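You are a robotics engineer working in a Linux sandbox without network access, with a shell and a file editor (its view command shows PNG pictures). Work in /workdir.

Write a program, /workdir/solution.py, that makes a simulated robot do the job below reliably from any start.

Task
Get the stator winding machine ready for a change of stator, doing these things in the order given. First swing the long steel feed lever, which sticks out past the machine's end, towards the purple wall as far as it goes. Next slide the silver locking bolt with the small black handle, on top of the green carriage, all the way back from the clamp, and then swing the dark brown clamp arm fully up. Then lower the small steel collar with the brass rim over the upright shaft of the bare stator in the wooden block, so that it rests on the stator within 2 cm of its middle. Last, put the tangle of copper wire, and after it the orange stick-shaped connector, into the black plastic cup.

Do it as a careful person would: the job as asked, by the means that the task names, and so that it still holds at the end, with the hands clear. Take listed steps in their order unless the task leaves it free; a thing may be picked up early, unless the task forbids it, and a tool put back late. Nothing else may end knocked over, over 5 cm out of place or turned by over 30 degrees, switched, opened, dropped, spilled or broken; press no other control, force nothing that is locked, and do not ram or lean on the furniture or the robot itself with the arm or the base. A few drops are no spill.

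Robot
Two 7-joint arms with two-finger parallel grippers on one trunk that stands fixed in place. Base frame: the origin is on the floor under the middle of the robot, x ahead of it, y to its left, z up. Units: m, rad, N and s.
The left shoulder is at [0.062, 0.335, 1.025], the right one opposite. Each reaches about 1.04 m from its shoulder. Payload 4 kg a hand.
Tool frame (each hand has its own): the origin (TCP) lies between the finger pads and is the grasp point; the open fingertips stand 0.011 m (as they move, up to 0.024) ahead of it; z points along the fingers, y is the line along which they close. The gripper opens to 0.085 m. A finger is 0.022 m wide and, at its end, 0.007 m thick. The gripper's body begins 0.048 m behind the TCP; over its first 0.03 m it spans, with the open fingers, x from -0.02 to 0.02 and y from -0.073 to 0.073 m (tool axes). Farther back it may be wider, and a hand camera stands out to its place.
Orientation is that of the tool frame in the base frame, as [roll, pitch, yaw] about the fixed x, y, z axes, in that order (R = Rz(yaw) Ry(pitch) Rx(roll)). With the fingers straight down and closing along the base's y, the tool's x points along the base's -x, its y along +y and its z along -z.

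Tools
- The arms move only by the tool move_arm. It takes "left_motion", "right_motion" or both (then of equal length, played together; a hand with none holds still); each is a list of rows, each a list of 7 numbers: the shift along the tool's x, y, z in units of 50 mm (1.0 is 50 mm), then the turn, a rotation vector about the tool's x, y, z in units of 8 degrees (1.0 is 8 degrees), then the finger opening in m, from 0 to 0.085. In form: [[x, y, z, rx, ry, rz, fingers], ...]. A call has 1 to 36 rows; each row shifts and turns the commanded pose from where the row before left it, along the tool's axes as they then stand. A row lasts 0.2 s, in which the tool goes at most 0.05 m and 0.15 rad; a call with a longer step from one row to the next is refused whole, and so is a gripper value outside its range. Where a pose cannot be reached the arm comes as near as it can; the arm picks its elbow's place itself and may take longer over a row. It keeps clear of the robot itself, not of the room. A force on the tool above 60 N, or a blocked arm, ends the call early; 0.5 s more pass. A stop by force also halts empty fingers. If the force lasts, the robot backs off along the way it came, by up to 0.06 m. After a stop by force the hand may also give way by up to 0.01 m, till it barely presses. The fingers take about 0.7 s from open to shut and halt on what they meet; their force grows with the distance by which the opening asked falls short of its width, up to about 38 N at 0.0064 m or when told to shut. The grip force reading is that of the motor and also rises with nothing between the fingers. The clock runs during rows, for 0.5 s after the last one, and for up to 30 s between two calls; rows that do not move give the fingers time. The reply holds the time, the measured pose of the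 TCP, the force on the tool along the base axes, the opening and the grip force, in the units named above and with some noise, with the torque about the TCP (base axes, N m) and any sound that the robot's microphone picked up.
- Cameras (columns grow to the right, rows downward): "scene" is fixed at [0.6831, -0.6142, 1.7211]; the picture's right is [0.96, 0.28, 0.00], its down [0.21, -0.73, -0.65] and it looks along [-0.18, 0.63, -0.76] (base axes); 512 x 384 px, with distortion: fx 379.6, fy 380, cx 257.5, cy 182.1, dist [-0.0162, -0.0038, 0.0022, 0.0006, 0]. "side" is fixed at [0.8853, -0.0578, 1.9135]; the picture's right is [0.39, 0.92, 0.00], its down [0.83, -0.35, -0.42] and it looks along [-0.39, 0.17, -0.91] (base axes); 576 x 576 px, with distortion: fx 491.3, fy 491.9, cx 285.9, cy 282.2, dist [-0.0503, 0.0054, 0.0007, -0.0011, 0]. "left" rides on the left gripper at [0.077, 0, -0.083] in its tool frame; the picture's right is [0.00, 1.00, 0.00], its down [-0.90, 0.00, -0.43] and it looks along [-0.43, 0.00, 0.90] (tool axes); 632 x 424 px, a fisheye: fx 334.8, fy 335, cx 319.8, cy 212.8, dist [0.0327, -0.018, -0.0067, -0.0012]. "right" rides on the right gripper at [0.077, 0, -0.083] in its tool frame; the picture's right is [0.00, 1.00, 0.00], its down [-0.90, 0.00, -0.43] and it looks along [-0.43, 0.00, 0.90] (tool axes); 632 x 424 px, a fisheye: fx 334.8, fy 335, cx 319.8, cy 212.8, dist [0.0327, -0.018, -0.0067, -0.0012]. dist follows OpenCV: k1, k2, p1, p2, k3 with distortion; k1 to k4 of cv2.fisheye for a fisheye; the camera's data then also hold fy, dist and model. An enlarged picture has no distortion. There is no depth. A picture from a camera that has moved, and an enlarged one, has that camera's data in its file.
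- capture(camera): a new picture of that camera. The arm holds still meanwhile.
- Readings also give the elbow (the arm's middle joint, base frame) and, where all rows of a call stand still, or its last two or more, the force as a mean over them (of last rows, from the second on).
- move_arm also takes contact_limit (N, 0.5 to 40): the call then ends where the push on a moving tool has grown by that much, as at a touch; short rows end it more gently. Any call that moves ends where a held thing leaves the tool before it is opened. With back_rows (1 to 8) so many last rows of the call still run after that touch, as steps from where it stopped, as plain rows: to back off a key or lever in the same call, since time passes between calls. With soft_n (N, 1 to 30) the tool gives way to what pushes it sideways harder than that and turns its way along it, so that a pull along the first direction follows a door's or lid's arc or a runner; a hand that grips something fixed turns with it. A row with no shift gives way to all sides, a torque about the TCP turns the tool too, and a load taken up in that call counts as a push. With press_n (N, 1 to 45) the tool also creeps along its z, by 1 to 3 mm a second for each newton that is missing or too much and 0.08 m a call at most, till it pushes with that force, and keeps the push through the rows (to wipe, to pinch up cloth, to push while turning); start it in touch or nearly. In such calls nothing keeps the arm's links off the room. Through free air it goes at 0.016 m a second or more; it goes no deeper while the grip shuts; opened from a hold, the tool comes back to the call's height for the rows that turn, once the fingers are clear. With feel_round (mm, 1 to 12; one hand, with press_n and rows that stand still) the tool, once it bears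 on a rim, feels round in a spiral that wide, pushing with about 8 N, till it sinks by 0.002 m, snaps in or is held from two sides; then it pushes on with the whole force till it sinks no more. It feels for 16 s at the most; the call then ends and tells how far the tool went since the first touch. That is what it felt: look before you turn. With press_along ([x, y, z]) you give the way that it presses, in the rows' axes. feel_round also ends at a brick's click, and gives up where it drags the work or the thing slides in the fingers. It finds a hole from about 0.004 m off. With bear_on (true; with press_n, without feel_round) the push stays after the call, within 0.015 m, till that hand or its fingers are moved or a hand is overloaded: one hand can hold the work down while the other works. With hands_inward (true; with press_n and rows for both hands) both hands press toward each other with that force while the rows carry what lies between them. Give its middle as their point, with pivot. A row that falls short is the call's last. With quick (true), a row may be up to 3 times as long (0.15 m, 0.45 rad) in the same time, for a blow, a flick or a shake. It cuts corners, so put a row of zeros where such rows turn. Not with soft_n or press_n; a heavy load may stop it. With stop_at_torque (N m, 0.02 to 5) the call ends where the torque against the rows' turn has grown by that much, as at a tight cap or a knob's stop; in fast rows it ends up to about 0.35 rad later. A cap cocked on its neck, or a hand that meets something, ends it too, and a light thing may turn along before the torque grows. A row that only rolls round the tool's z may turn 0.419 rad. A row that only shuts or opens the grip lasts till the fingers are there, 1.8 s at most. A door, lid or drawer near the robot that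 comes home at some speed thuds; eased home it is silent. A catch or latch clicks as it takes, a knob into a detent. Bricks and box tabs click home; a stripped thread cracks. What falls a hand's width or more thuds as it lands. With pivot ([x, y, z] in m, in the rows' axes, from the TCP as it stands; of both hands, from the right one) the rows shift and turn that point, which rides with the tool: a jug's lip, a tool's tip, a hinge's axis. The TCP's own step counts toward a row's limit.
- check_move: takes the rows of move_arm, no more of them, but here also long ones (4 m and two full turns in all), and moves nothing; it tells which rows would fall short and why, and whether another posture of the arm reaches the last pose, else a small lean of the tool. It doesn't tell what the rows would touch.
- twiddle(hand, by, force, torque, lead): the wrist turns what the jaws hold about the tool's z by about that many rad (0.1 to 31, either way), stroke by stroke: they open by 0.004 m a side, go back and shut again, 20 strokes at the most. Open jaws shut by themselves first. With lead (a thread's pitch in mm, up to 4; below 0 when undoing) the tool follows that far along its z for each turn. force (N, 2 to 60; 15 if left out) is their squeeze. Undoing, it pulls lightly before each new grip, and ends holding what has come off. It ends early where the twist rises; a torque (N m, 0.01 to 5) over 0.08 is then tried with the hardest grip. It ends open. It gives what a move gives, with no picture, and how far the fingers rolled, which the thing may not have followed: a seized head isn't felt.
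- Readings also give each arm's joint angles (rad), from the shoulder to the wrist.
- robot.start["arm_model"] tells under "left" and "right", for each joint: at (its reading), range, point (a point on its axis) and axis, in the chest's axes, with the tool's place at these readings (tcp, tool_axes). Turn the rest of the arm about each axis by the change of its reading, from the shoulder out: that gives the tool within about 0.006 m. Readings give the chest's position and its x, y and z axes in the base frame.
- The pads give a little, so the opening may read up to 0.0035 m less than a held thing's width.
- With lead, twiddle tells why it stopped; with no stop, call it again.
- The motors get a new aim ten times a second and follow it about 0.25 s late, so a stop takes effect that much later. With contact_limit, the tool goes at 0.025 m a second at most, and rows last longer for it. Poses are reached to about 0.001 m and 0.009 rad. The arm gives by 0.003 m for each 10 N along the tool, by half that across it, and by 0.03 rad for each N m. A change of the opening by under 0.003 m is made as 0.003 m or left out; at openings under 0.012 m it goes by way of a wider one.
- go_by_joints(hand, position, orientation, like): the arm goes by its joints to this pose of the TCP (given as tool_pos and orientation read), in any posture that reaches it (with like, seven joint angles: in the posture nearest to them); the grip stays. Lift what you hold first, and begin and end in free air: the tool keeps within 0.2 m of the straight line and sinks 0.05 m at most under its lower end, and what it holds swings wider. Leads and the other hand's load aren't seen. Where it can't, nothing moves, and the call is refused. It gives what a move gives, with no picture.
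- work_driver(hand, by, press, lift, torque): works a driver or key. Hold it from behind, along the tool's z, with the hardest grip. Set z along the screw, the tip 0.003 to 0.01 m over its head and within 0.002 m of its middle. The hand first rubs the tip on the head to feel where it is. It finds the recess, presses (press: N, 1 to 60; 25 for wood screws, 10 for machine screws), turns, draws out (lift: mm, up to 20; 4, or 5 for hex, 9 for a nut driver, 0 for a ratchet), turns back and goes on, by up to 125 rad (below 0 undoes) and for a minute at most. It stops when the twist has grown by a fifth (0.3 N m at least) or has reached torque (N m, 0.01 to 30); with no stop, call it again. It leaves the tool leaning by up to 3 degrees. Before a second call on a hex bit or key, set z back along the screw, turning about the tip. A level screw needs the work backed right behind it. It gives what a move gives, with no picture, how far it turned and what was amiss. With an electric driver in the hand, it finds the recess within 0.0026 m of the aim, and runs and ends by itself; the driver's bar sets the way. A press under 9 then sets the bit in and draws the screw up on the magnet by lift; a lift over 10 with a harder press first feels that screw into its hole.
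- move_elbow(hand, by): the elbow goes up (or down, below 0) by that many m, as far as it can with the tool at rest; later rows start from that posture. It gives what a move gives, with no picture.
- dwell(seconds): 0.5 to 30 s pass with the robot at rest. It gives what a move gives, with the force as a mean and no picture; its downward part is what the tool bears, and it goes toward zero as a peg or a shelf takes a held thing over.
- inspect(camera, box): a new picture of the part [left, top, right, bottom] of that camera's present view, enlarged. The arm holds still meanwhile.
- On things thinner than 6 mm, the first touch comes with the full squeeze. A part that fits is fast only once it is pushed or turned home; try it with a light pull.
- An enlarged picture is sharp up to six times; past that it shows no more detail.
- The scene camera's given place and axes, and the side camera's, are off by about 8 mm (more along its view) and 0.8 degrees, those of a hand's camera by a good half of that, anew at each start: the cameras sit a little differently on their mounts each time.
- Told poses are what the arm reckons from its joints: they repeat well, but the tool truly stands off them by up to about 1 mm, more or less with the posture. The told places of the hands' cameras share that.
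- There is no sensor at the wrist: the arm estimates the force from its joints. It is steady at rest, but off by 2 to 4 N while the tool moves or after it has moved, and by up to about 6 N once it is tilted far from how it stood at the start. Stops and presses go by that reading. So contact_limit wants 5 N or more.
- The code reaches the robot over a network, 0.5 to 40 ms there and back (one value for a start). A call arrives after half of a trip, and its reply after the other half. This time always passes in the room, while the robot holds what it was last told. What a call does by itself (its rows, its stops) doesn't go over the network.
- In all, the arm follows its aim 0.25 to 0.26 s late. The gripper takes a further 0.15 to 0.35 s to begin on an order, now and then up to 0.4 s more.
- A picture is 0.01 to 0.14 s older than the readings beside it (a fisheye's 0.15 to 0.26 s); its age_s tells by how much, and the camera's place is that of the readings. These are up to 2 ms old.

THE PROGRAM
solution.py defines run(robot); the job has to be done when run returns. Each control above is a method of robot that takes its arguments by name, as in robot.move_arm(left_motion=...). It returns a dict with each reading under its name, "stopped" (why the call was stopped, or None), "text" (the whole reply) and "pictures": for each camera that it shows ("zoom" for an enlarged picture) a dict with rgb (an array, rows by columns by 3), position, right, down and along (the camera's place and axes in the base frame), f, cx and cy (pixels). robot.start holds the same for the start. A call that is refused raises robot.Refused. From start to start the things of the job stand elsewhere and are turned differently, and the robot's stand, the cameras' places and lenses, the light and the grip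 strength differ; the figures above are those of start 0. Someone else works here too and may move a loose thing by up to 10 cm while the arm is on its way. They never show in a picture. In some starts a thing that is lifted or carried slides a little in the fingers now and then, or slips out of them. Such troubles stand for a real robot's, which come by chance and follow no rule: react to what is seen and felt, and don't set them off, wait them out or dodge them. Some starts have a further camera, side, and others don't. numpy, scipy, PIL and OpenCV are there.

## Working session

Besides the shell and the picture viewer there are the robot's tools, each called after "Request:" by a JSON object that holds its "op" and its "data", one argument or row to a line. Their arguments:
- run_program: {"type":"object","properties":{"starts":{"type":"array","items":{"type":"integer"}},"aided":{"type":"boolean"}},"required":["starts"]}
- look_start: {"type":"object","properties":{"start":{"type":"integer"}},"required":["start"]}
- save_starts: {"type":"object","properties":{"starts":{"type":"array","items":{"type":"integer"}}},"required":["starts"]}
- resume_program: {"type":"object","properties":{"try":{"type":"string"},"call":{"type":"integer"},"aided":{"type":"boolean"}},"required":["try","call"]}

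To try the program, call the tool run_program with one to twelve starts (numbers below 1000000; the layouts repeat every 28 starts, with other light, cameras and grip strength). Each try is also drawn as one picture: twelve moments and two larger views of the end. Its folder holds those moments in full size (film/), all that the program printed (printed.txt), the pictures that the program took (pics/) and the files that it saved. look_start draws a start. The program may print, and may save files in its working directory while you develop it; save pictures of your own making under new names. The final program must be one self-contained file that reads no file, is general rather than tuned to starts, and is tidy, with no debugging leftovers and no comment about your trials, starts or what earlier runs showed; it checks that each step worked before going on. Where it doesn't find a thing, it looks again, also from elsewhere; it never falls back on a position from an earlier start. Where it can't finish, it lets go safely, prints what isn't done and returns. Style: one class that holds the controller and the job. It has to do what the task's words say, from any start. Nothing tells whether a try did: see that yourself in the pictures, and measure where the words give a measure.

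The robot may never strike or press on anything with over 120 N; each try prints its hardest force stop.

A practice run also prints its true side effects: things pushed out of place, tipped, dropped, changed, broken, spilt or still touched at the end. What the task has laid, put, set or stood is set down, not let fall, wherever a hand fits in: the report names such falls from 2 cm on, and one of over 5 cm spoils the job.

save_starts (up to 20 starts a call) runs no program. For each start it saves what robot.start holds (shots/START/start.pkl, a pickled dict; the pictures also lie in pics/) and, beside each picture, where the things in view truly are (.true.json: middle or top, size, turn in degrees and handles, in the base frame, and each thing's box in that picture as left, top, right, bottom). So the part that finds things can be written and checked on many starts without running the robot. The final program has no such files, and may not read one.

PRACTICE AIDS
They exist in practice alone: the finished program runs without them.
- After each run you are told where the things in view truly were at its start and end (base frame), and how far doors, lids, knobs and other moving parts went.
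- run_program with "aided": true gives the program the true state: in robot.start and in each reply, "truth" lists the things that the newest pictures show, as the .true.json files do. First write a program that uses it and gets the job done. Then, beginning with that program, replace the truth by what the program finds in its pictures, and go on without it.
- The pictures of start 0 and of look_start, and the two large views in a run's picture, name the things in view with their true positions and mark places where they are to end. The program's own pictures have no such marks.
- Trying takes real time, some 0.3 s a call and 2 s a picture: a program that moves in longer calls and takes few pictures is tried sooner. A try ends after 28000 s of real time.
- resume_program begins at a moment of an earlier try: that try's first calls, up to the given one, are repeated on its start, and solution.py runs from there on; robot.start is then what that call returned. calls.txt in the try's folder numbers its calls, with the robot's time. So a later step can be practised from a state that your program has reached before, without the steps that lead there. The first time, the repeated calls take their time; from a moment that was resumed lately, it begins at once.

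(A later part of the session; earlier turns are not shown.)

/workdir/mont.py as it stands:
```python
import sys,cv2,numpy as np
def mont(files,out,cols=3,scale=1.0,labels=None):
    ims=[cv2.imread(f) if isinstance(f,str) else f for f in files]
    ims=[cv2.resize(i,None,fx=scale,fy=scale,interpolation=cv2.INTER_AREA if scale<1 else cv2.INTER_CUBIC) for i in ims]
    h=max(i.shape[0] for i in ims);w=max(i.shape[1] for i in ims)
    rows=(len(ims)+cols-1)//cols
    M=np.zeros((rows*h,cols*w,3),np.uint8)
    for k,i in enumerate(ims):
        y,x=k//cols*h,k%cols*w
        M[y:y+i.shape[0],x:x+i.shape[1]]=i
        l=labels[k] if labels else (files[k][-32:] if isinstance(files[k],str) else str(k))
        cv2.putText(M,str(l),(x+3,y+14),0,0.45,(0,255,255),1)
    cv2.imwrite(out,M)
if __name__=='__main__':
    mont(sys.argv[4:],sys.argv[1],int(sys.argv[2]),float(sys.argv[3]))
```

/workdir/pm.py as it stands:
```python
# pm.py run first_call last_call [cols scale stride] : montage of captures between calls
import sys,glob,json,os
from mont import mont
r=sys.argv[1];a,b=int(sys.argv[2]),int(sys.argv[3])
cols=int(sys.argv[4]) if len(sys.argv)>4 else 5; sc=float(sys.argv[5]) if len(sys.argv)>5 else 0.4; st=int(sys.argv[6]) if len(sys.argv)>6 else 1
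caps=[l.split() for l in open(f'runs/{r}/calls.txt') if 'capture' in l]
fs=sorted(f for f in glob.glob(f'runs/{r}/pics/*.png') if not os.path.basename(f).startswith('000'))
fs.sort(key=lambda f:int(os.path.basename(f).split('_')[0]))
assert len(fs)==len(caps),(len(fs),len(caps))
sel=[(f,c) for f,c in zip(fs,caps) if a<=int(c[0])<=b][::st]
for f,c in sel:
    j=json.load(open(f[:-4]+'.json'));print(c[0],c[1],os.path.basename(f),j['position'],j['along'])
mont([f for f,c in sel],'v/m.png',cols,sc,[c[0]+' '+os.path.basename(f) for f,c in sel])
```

View /workdir/v/m.png

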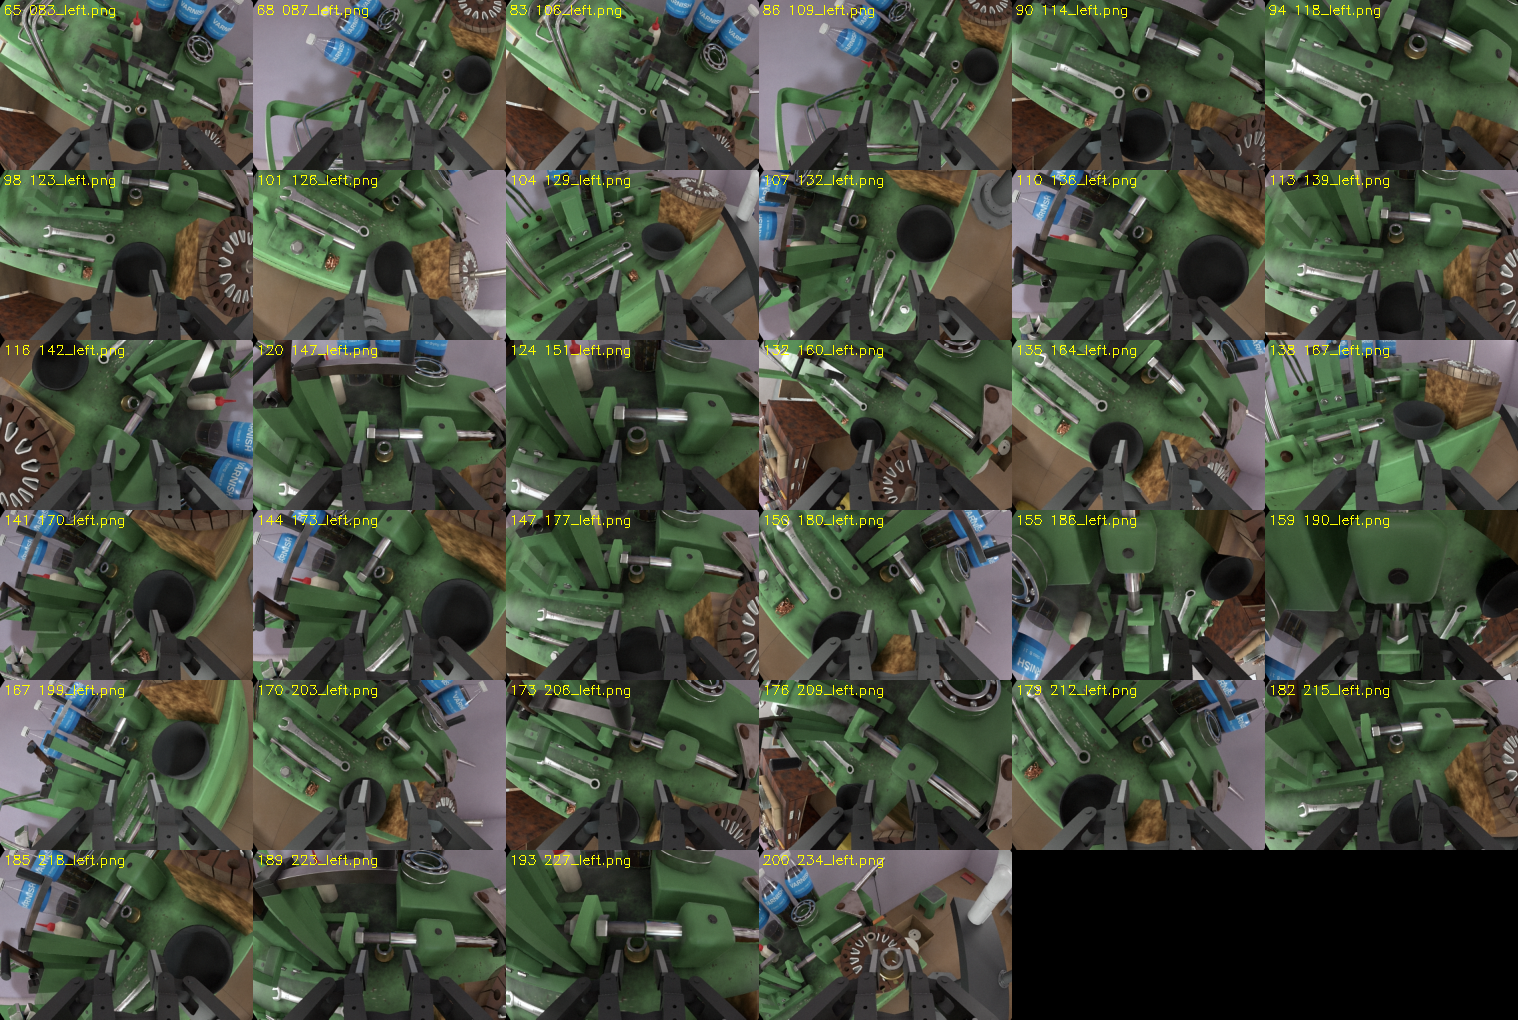

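```bash
cd /workdir && python3 pm.py 068_start179 200 353 6 0.4 1 | cut -c1-140
```

```text
200 422.6 234_left.png [0.4739, 0.09, 1.2174] [0.0533, -0.4912, -0.8694]
203 424.8 238_left.png [0.529, 0.096, 1.2185] [0.0615, -0.4856, -0.872]
259 490.9 296_left.png [0.5395, 0.1048, 1.1729] [-0.2694, -0.4163, -0.8685]
262 496.2 300_left.png [0.412, 0.0316, 1.1735] [0.4117, -0.2726, -0.8696]
267 516.4 305_right.png [0.6569, 0.2171, 1.073] [-0.0034, -0.0064, -1.0]
271 521.9 310_right.png [0.6692, 0.2354, 1.0259] [0.0069, 0.0057, -1.0]
281 539.1 320_left.png [0.5449, 0.1782, 1.0911] [0.3847, -0.0722, -0.9202]
284 543.7 323_left.png [0.6462, 0.1054, 1.0908] [-0.1899, 0.341, -0.9206]
287 547.5 326_left.png [0.5852, 0.2299, 1.1041] [0.0713, -0.0398, -0.9967]
290 552.8 330_left.png [0.5639, 0.2628, 1.091] [0.3747, -0.1014, -0.9216]
293 559.5 333_left.png [0.6247, 0.3868, 0.9241] [-0.0691, -0.8995, -0.4314]
296 563.2 336_left.png [0.5942, 0.2237, 1.0485] [0.0681, -0.0405, -0.9968]
299 570.0 339_left.png [0.6001, 0.2221, 1.0485] [0.242, -0.2561, -0.9358]
303 583.0 344_left.png [0.6708, 0.1628, 1.0609] [-0.1391, 0.149, -0.979]
307 587.9 348_left.png [0.6716, 0.162, 1.006] [-0.1293, 0.1489, -0.9803]
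315 598.4 356_left.png [0.6557, 0.1206, 1.0522] [-0.2154, 0.0218, -0.9763]
322 608.2 363_left.png [0.5841, 0.1522, 1.0621] [-0.0061, 0.0021, -1.0]
325 614.3 367_left.png [0.5849, 0.1749, 1.0972] [0.0308, -0.3438, -0.9385]
330 627.3 372_right.png [0.5663, -0.1476, 1.0599] [-0.1735, -0.1556, -0.9724]
334 633.4 376_right.png [0.5647, -0.145, 1.0043] [-0.1734, -0.1555, -0.9725]
342 646.3 385_right.png [0.6291, 0.1589, 1.0621] [-0.162, -0.2002, -0.9663]
349 655.5 392_right.png [0.6267, 0.1392, 1.1025] [-0.2409, -0.1179, -0.9634]
352 660.5 395_right.png [0.5556, 0.1471, 1.0997] [0.2765, -0.2192, -0.9357]
```

View /workdir/v/m.png

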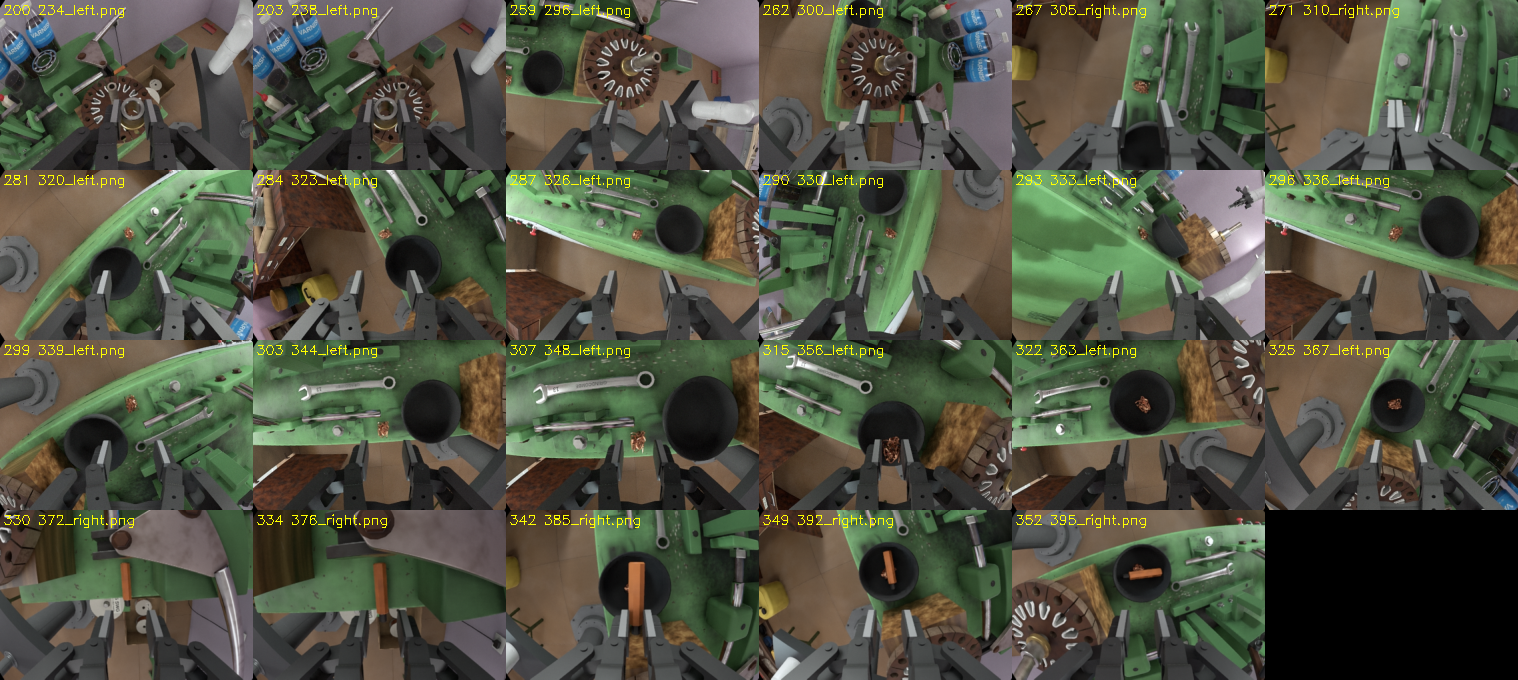

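```bash
cd /workdir && for r in runs/067_* runs/068_*; do [ -d $r ] && echo "$r $(wc -l < $r/calls.txt) $(tail -1 $r/calls.txt) printed:$(wc -c < $r/printed.txt)"; done; cat > allm.py <<'E'
import sys,glob,os,json
from mont import mont
r=sys.argv[1];a=int(sys.argv[2]);out=sys.argv[3]
caps=[l.split() for l in open(f'runs/{r}/calls.txt') if 'capture' in l]
fs=sorted((f for f in glob.glob(f'runs/{r}/pics/*.png') if not os.path.basename(f).startswith('000')),key=lambda f:int(os.path.basename(f).split('_')[0]))
sel=[(f,c) for f,c in zip(fs,caps) if int(c[0])>=a]
mont([f for f,c in sel],out,7,0.34,[c[0]+' '+os.path.basename(f) for f,c in sel])
E
python3 allm.py 068_start180 80 v/a180.png; python3 allm.py 068_start181 80 v/a181.png
```

```text
runs/067_start160 166 166 337.7 s move_arm printed:0
runs/067_start161 177 177 379.9 s move_arm printed:0
runs/067_start162 206 206 411.1 s move_arm printed:0
runs/067_start163 176 176 368.0 s move_arm printed:0
runs/067_start164 169 169 342.1 s move_arm printed:0
runs/067_start165 184 184 371.7 s move_arm printed:0
runs/067_start166 178 178 363.0 s move_arm printed:0
runs/067_start167 210 210 415.9 s move_arm printed:0
runs/067_start168 187 187 364.2 s move_arm printed:0
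runs/067_start169 205 205 410.1 s move_arm printed:0
runs/067_start170 219 219 440.0 s move_arm printed:0
runs/067_start171 202 202 407.6 s move_arm printed:0
runs/068_start173 214 214 430.3 s move_arm printed:0
runs/068_start174 207 207 426.9 s move_arm printed:0
runs/068_start177 206 206 410.5 s move_arm printed:0
runs/068_start178 231 231 475.2 s move_arm printed:0
runs/068_start179 353 353 667.3 s move_arm printed:0
runs/068_start180 233 233 467.4 s move_arm printed:0
runs/068_start181 236 236 455.0 s move_arm printed:0
runs/068_start183 181 181 366.5 s move_arm printed:0
runs/068_start184 174 174 361.5 s move_arm printed:0
runs/068_start185 178 178 366.1 s move_arm printed:0
runs/068_start186 198 198 399.7 s move_arm printed:0
runs/068_start187 206 206 408.2 s move_arm printed:0
```

View /workdir/v/a180.png

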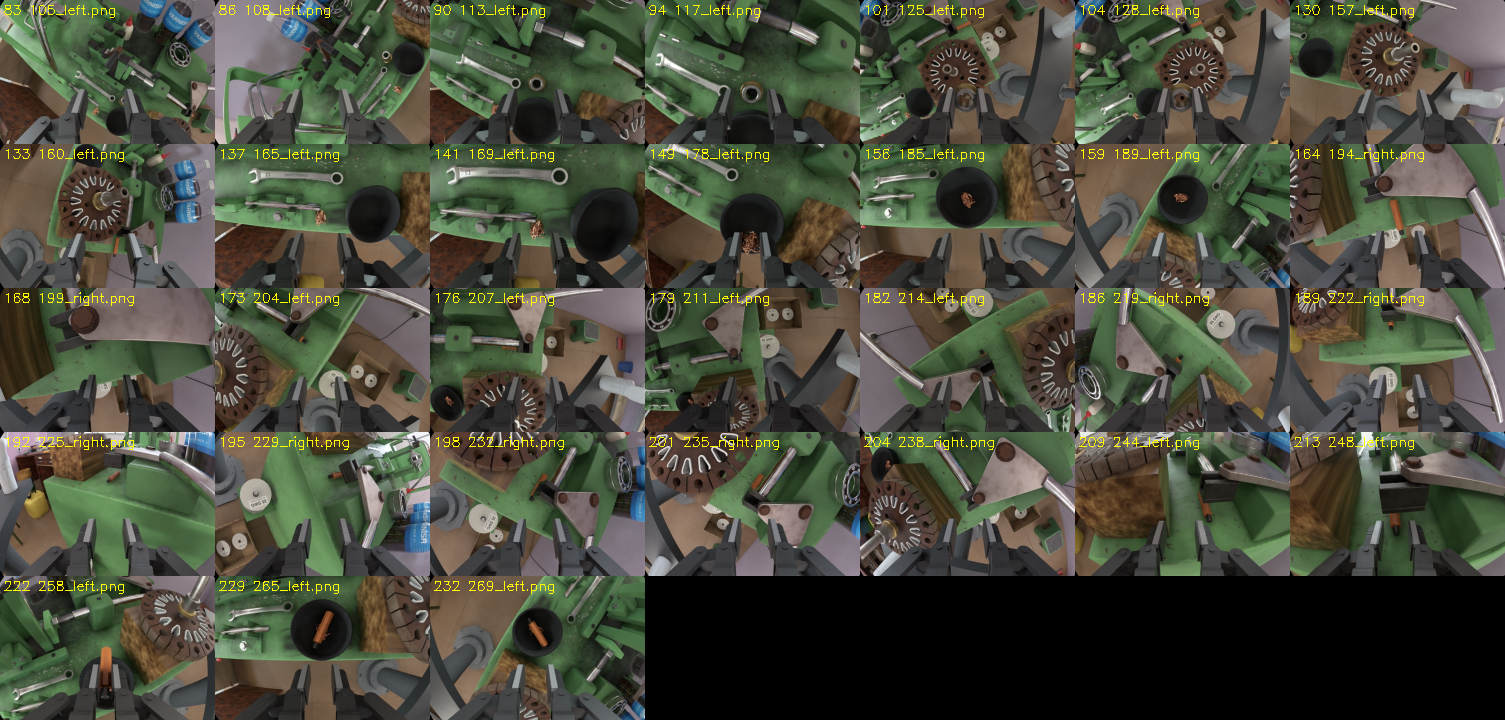

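View /workdir/v/a181.png

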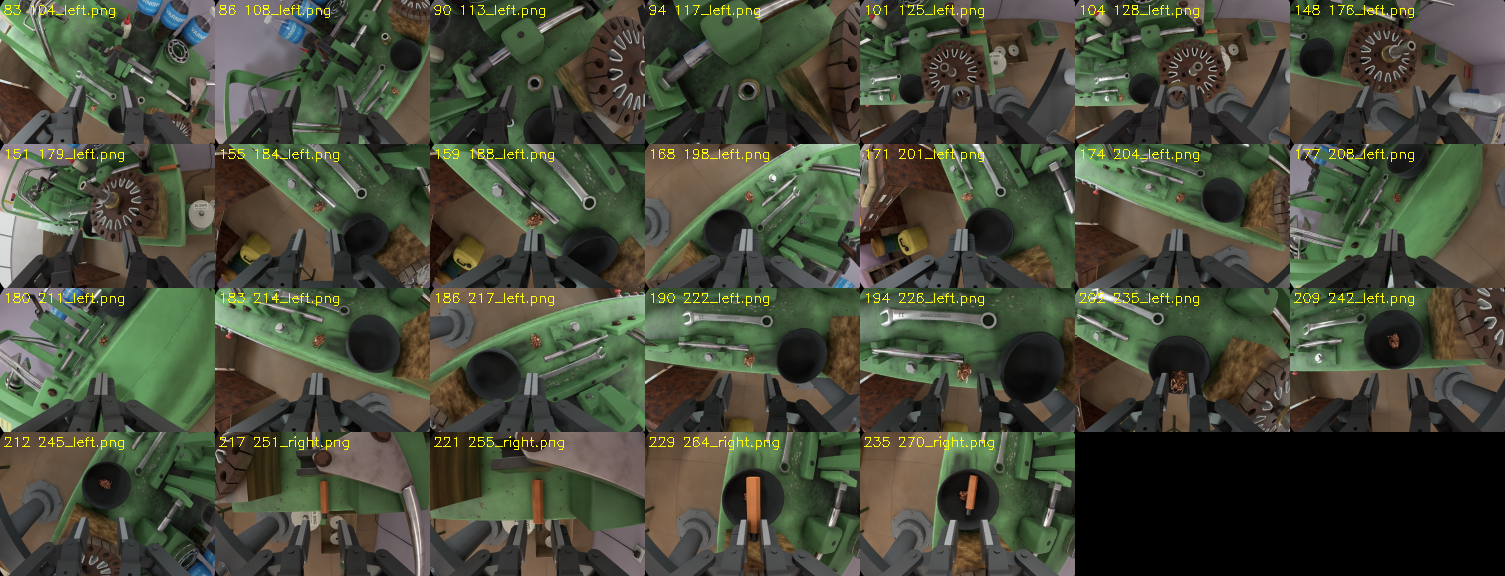

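```bash
cd /workdir && python3 allm.py 067_start167 80 v/a167.png; python3 allm.py 067_start169 80 v/a169.png; python3 allm.py 067_start171 80 v/a171.png; python3 allm.py 068_start178 80 v/a178.png; python3 allm.py 068_start186 80 v/a186.png; python3 allm.py 068_start187 80 v/a187.png
python3 - <<'E'
from PIL import Image
def st(ns,out):
    ims=[Image.open(f'v/a{n}.png') for n in ns]
    W=max(i.width for i in ims);H=sum(i.height+12 for i in ims)
    m=Image.new('RGB',(W,H),'white');y=0
    for i in ims: m.paste(i,(0,y));y+=i.height+12
    m.save(out)
st([167,169],'v/b1.png');st([171,178],'v/b2.png');st([186,187],'v/b3.png')
E
```

```text
(no output)
```

View /workdir/v/b1.png

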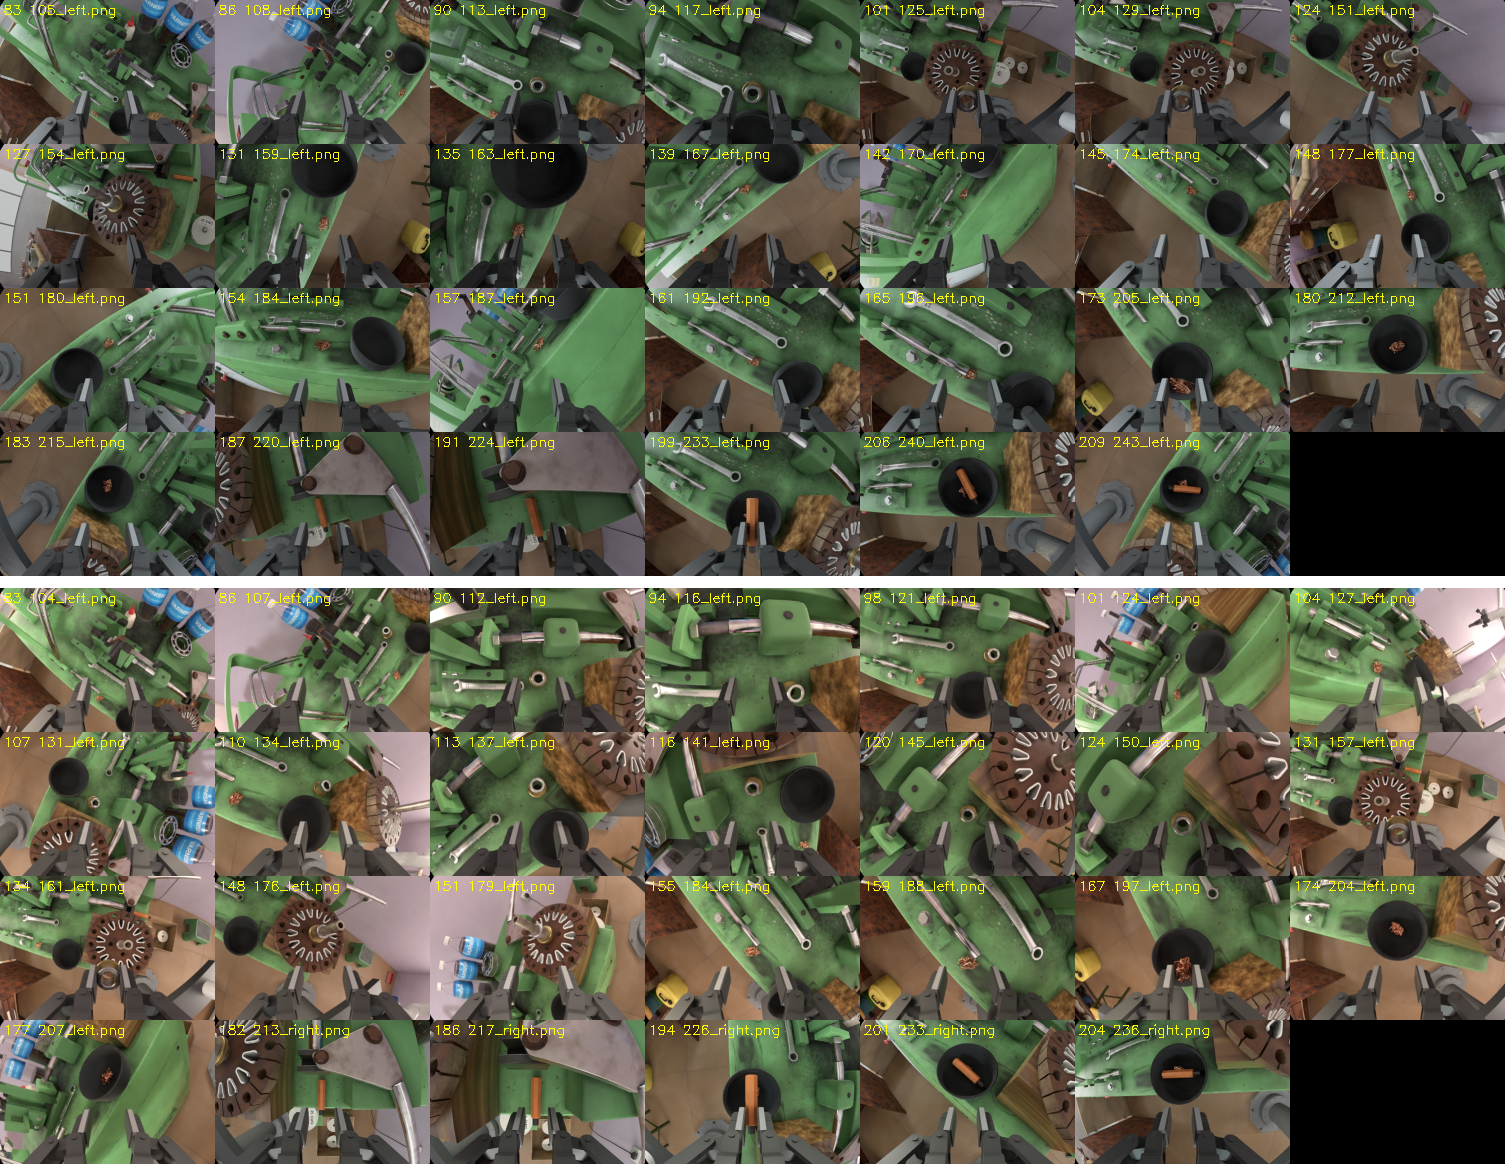

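View /workdir/v/b2.png

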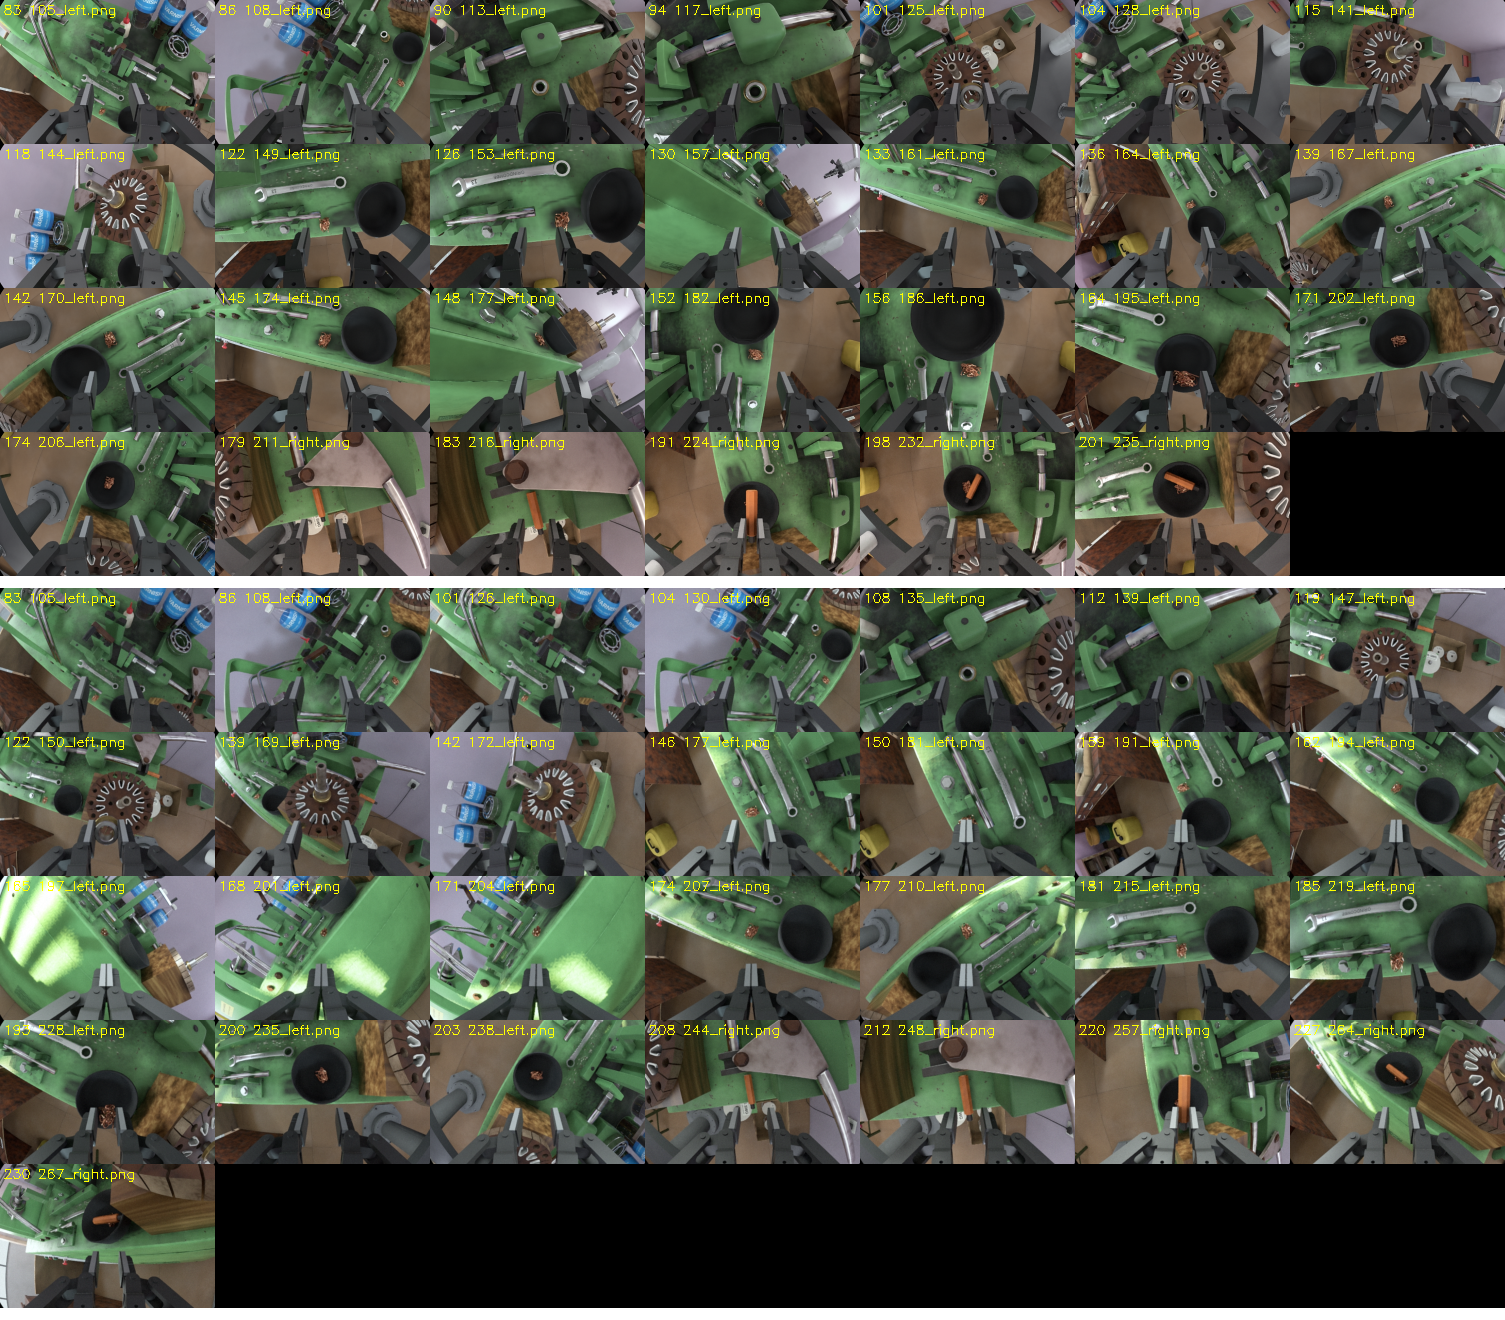

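View /workdir/v/b3.png

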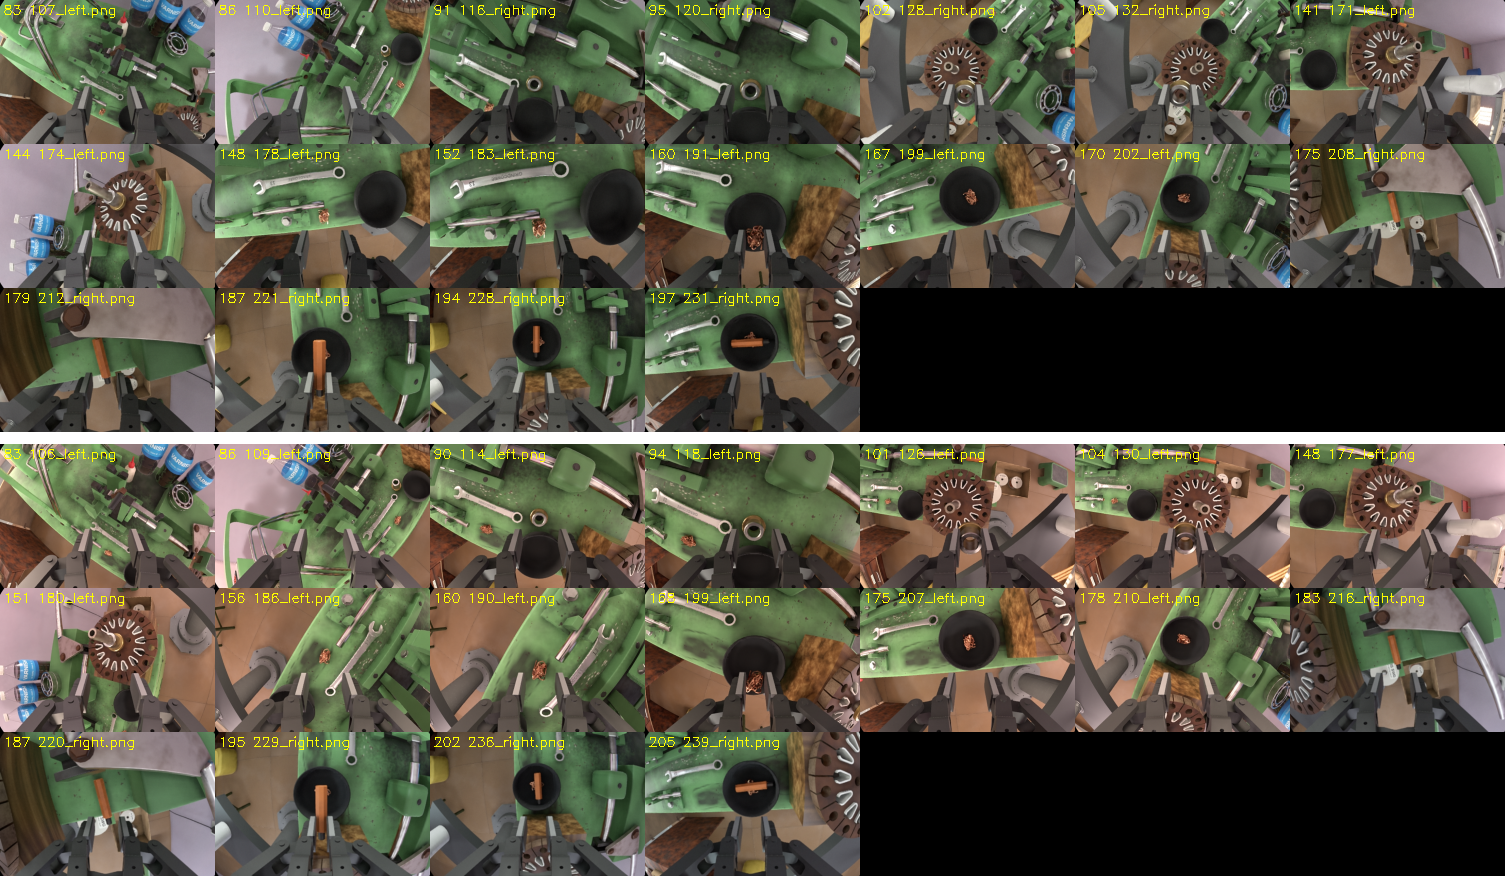

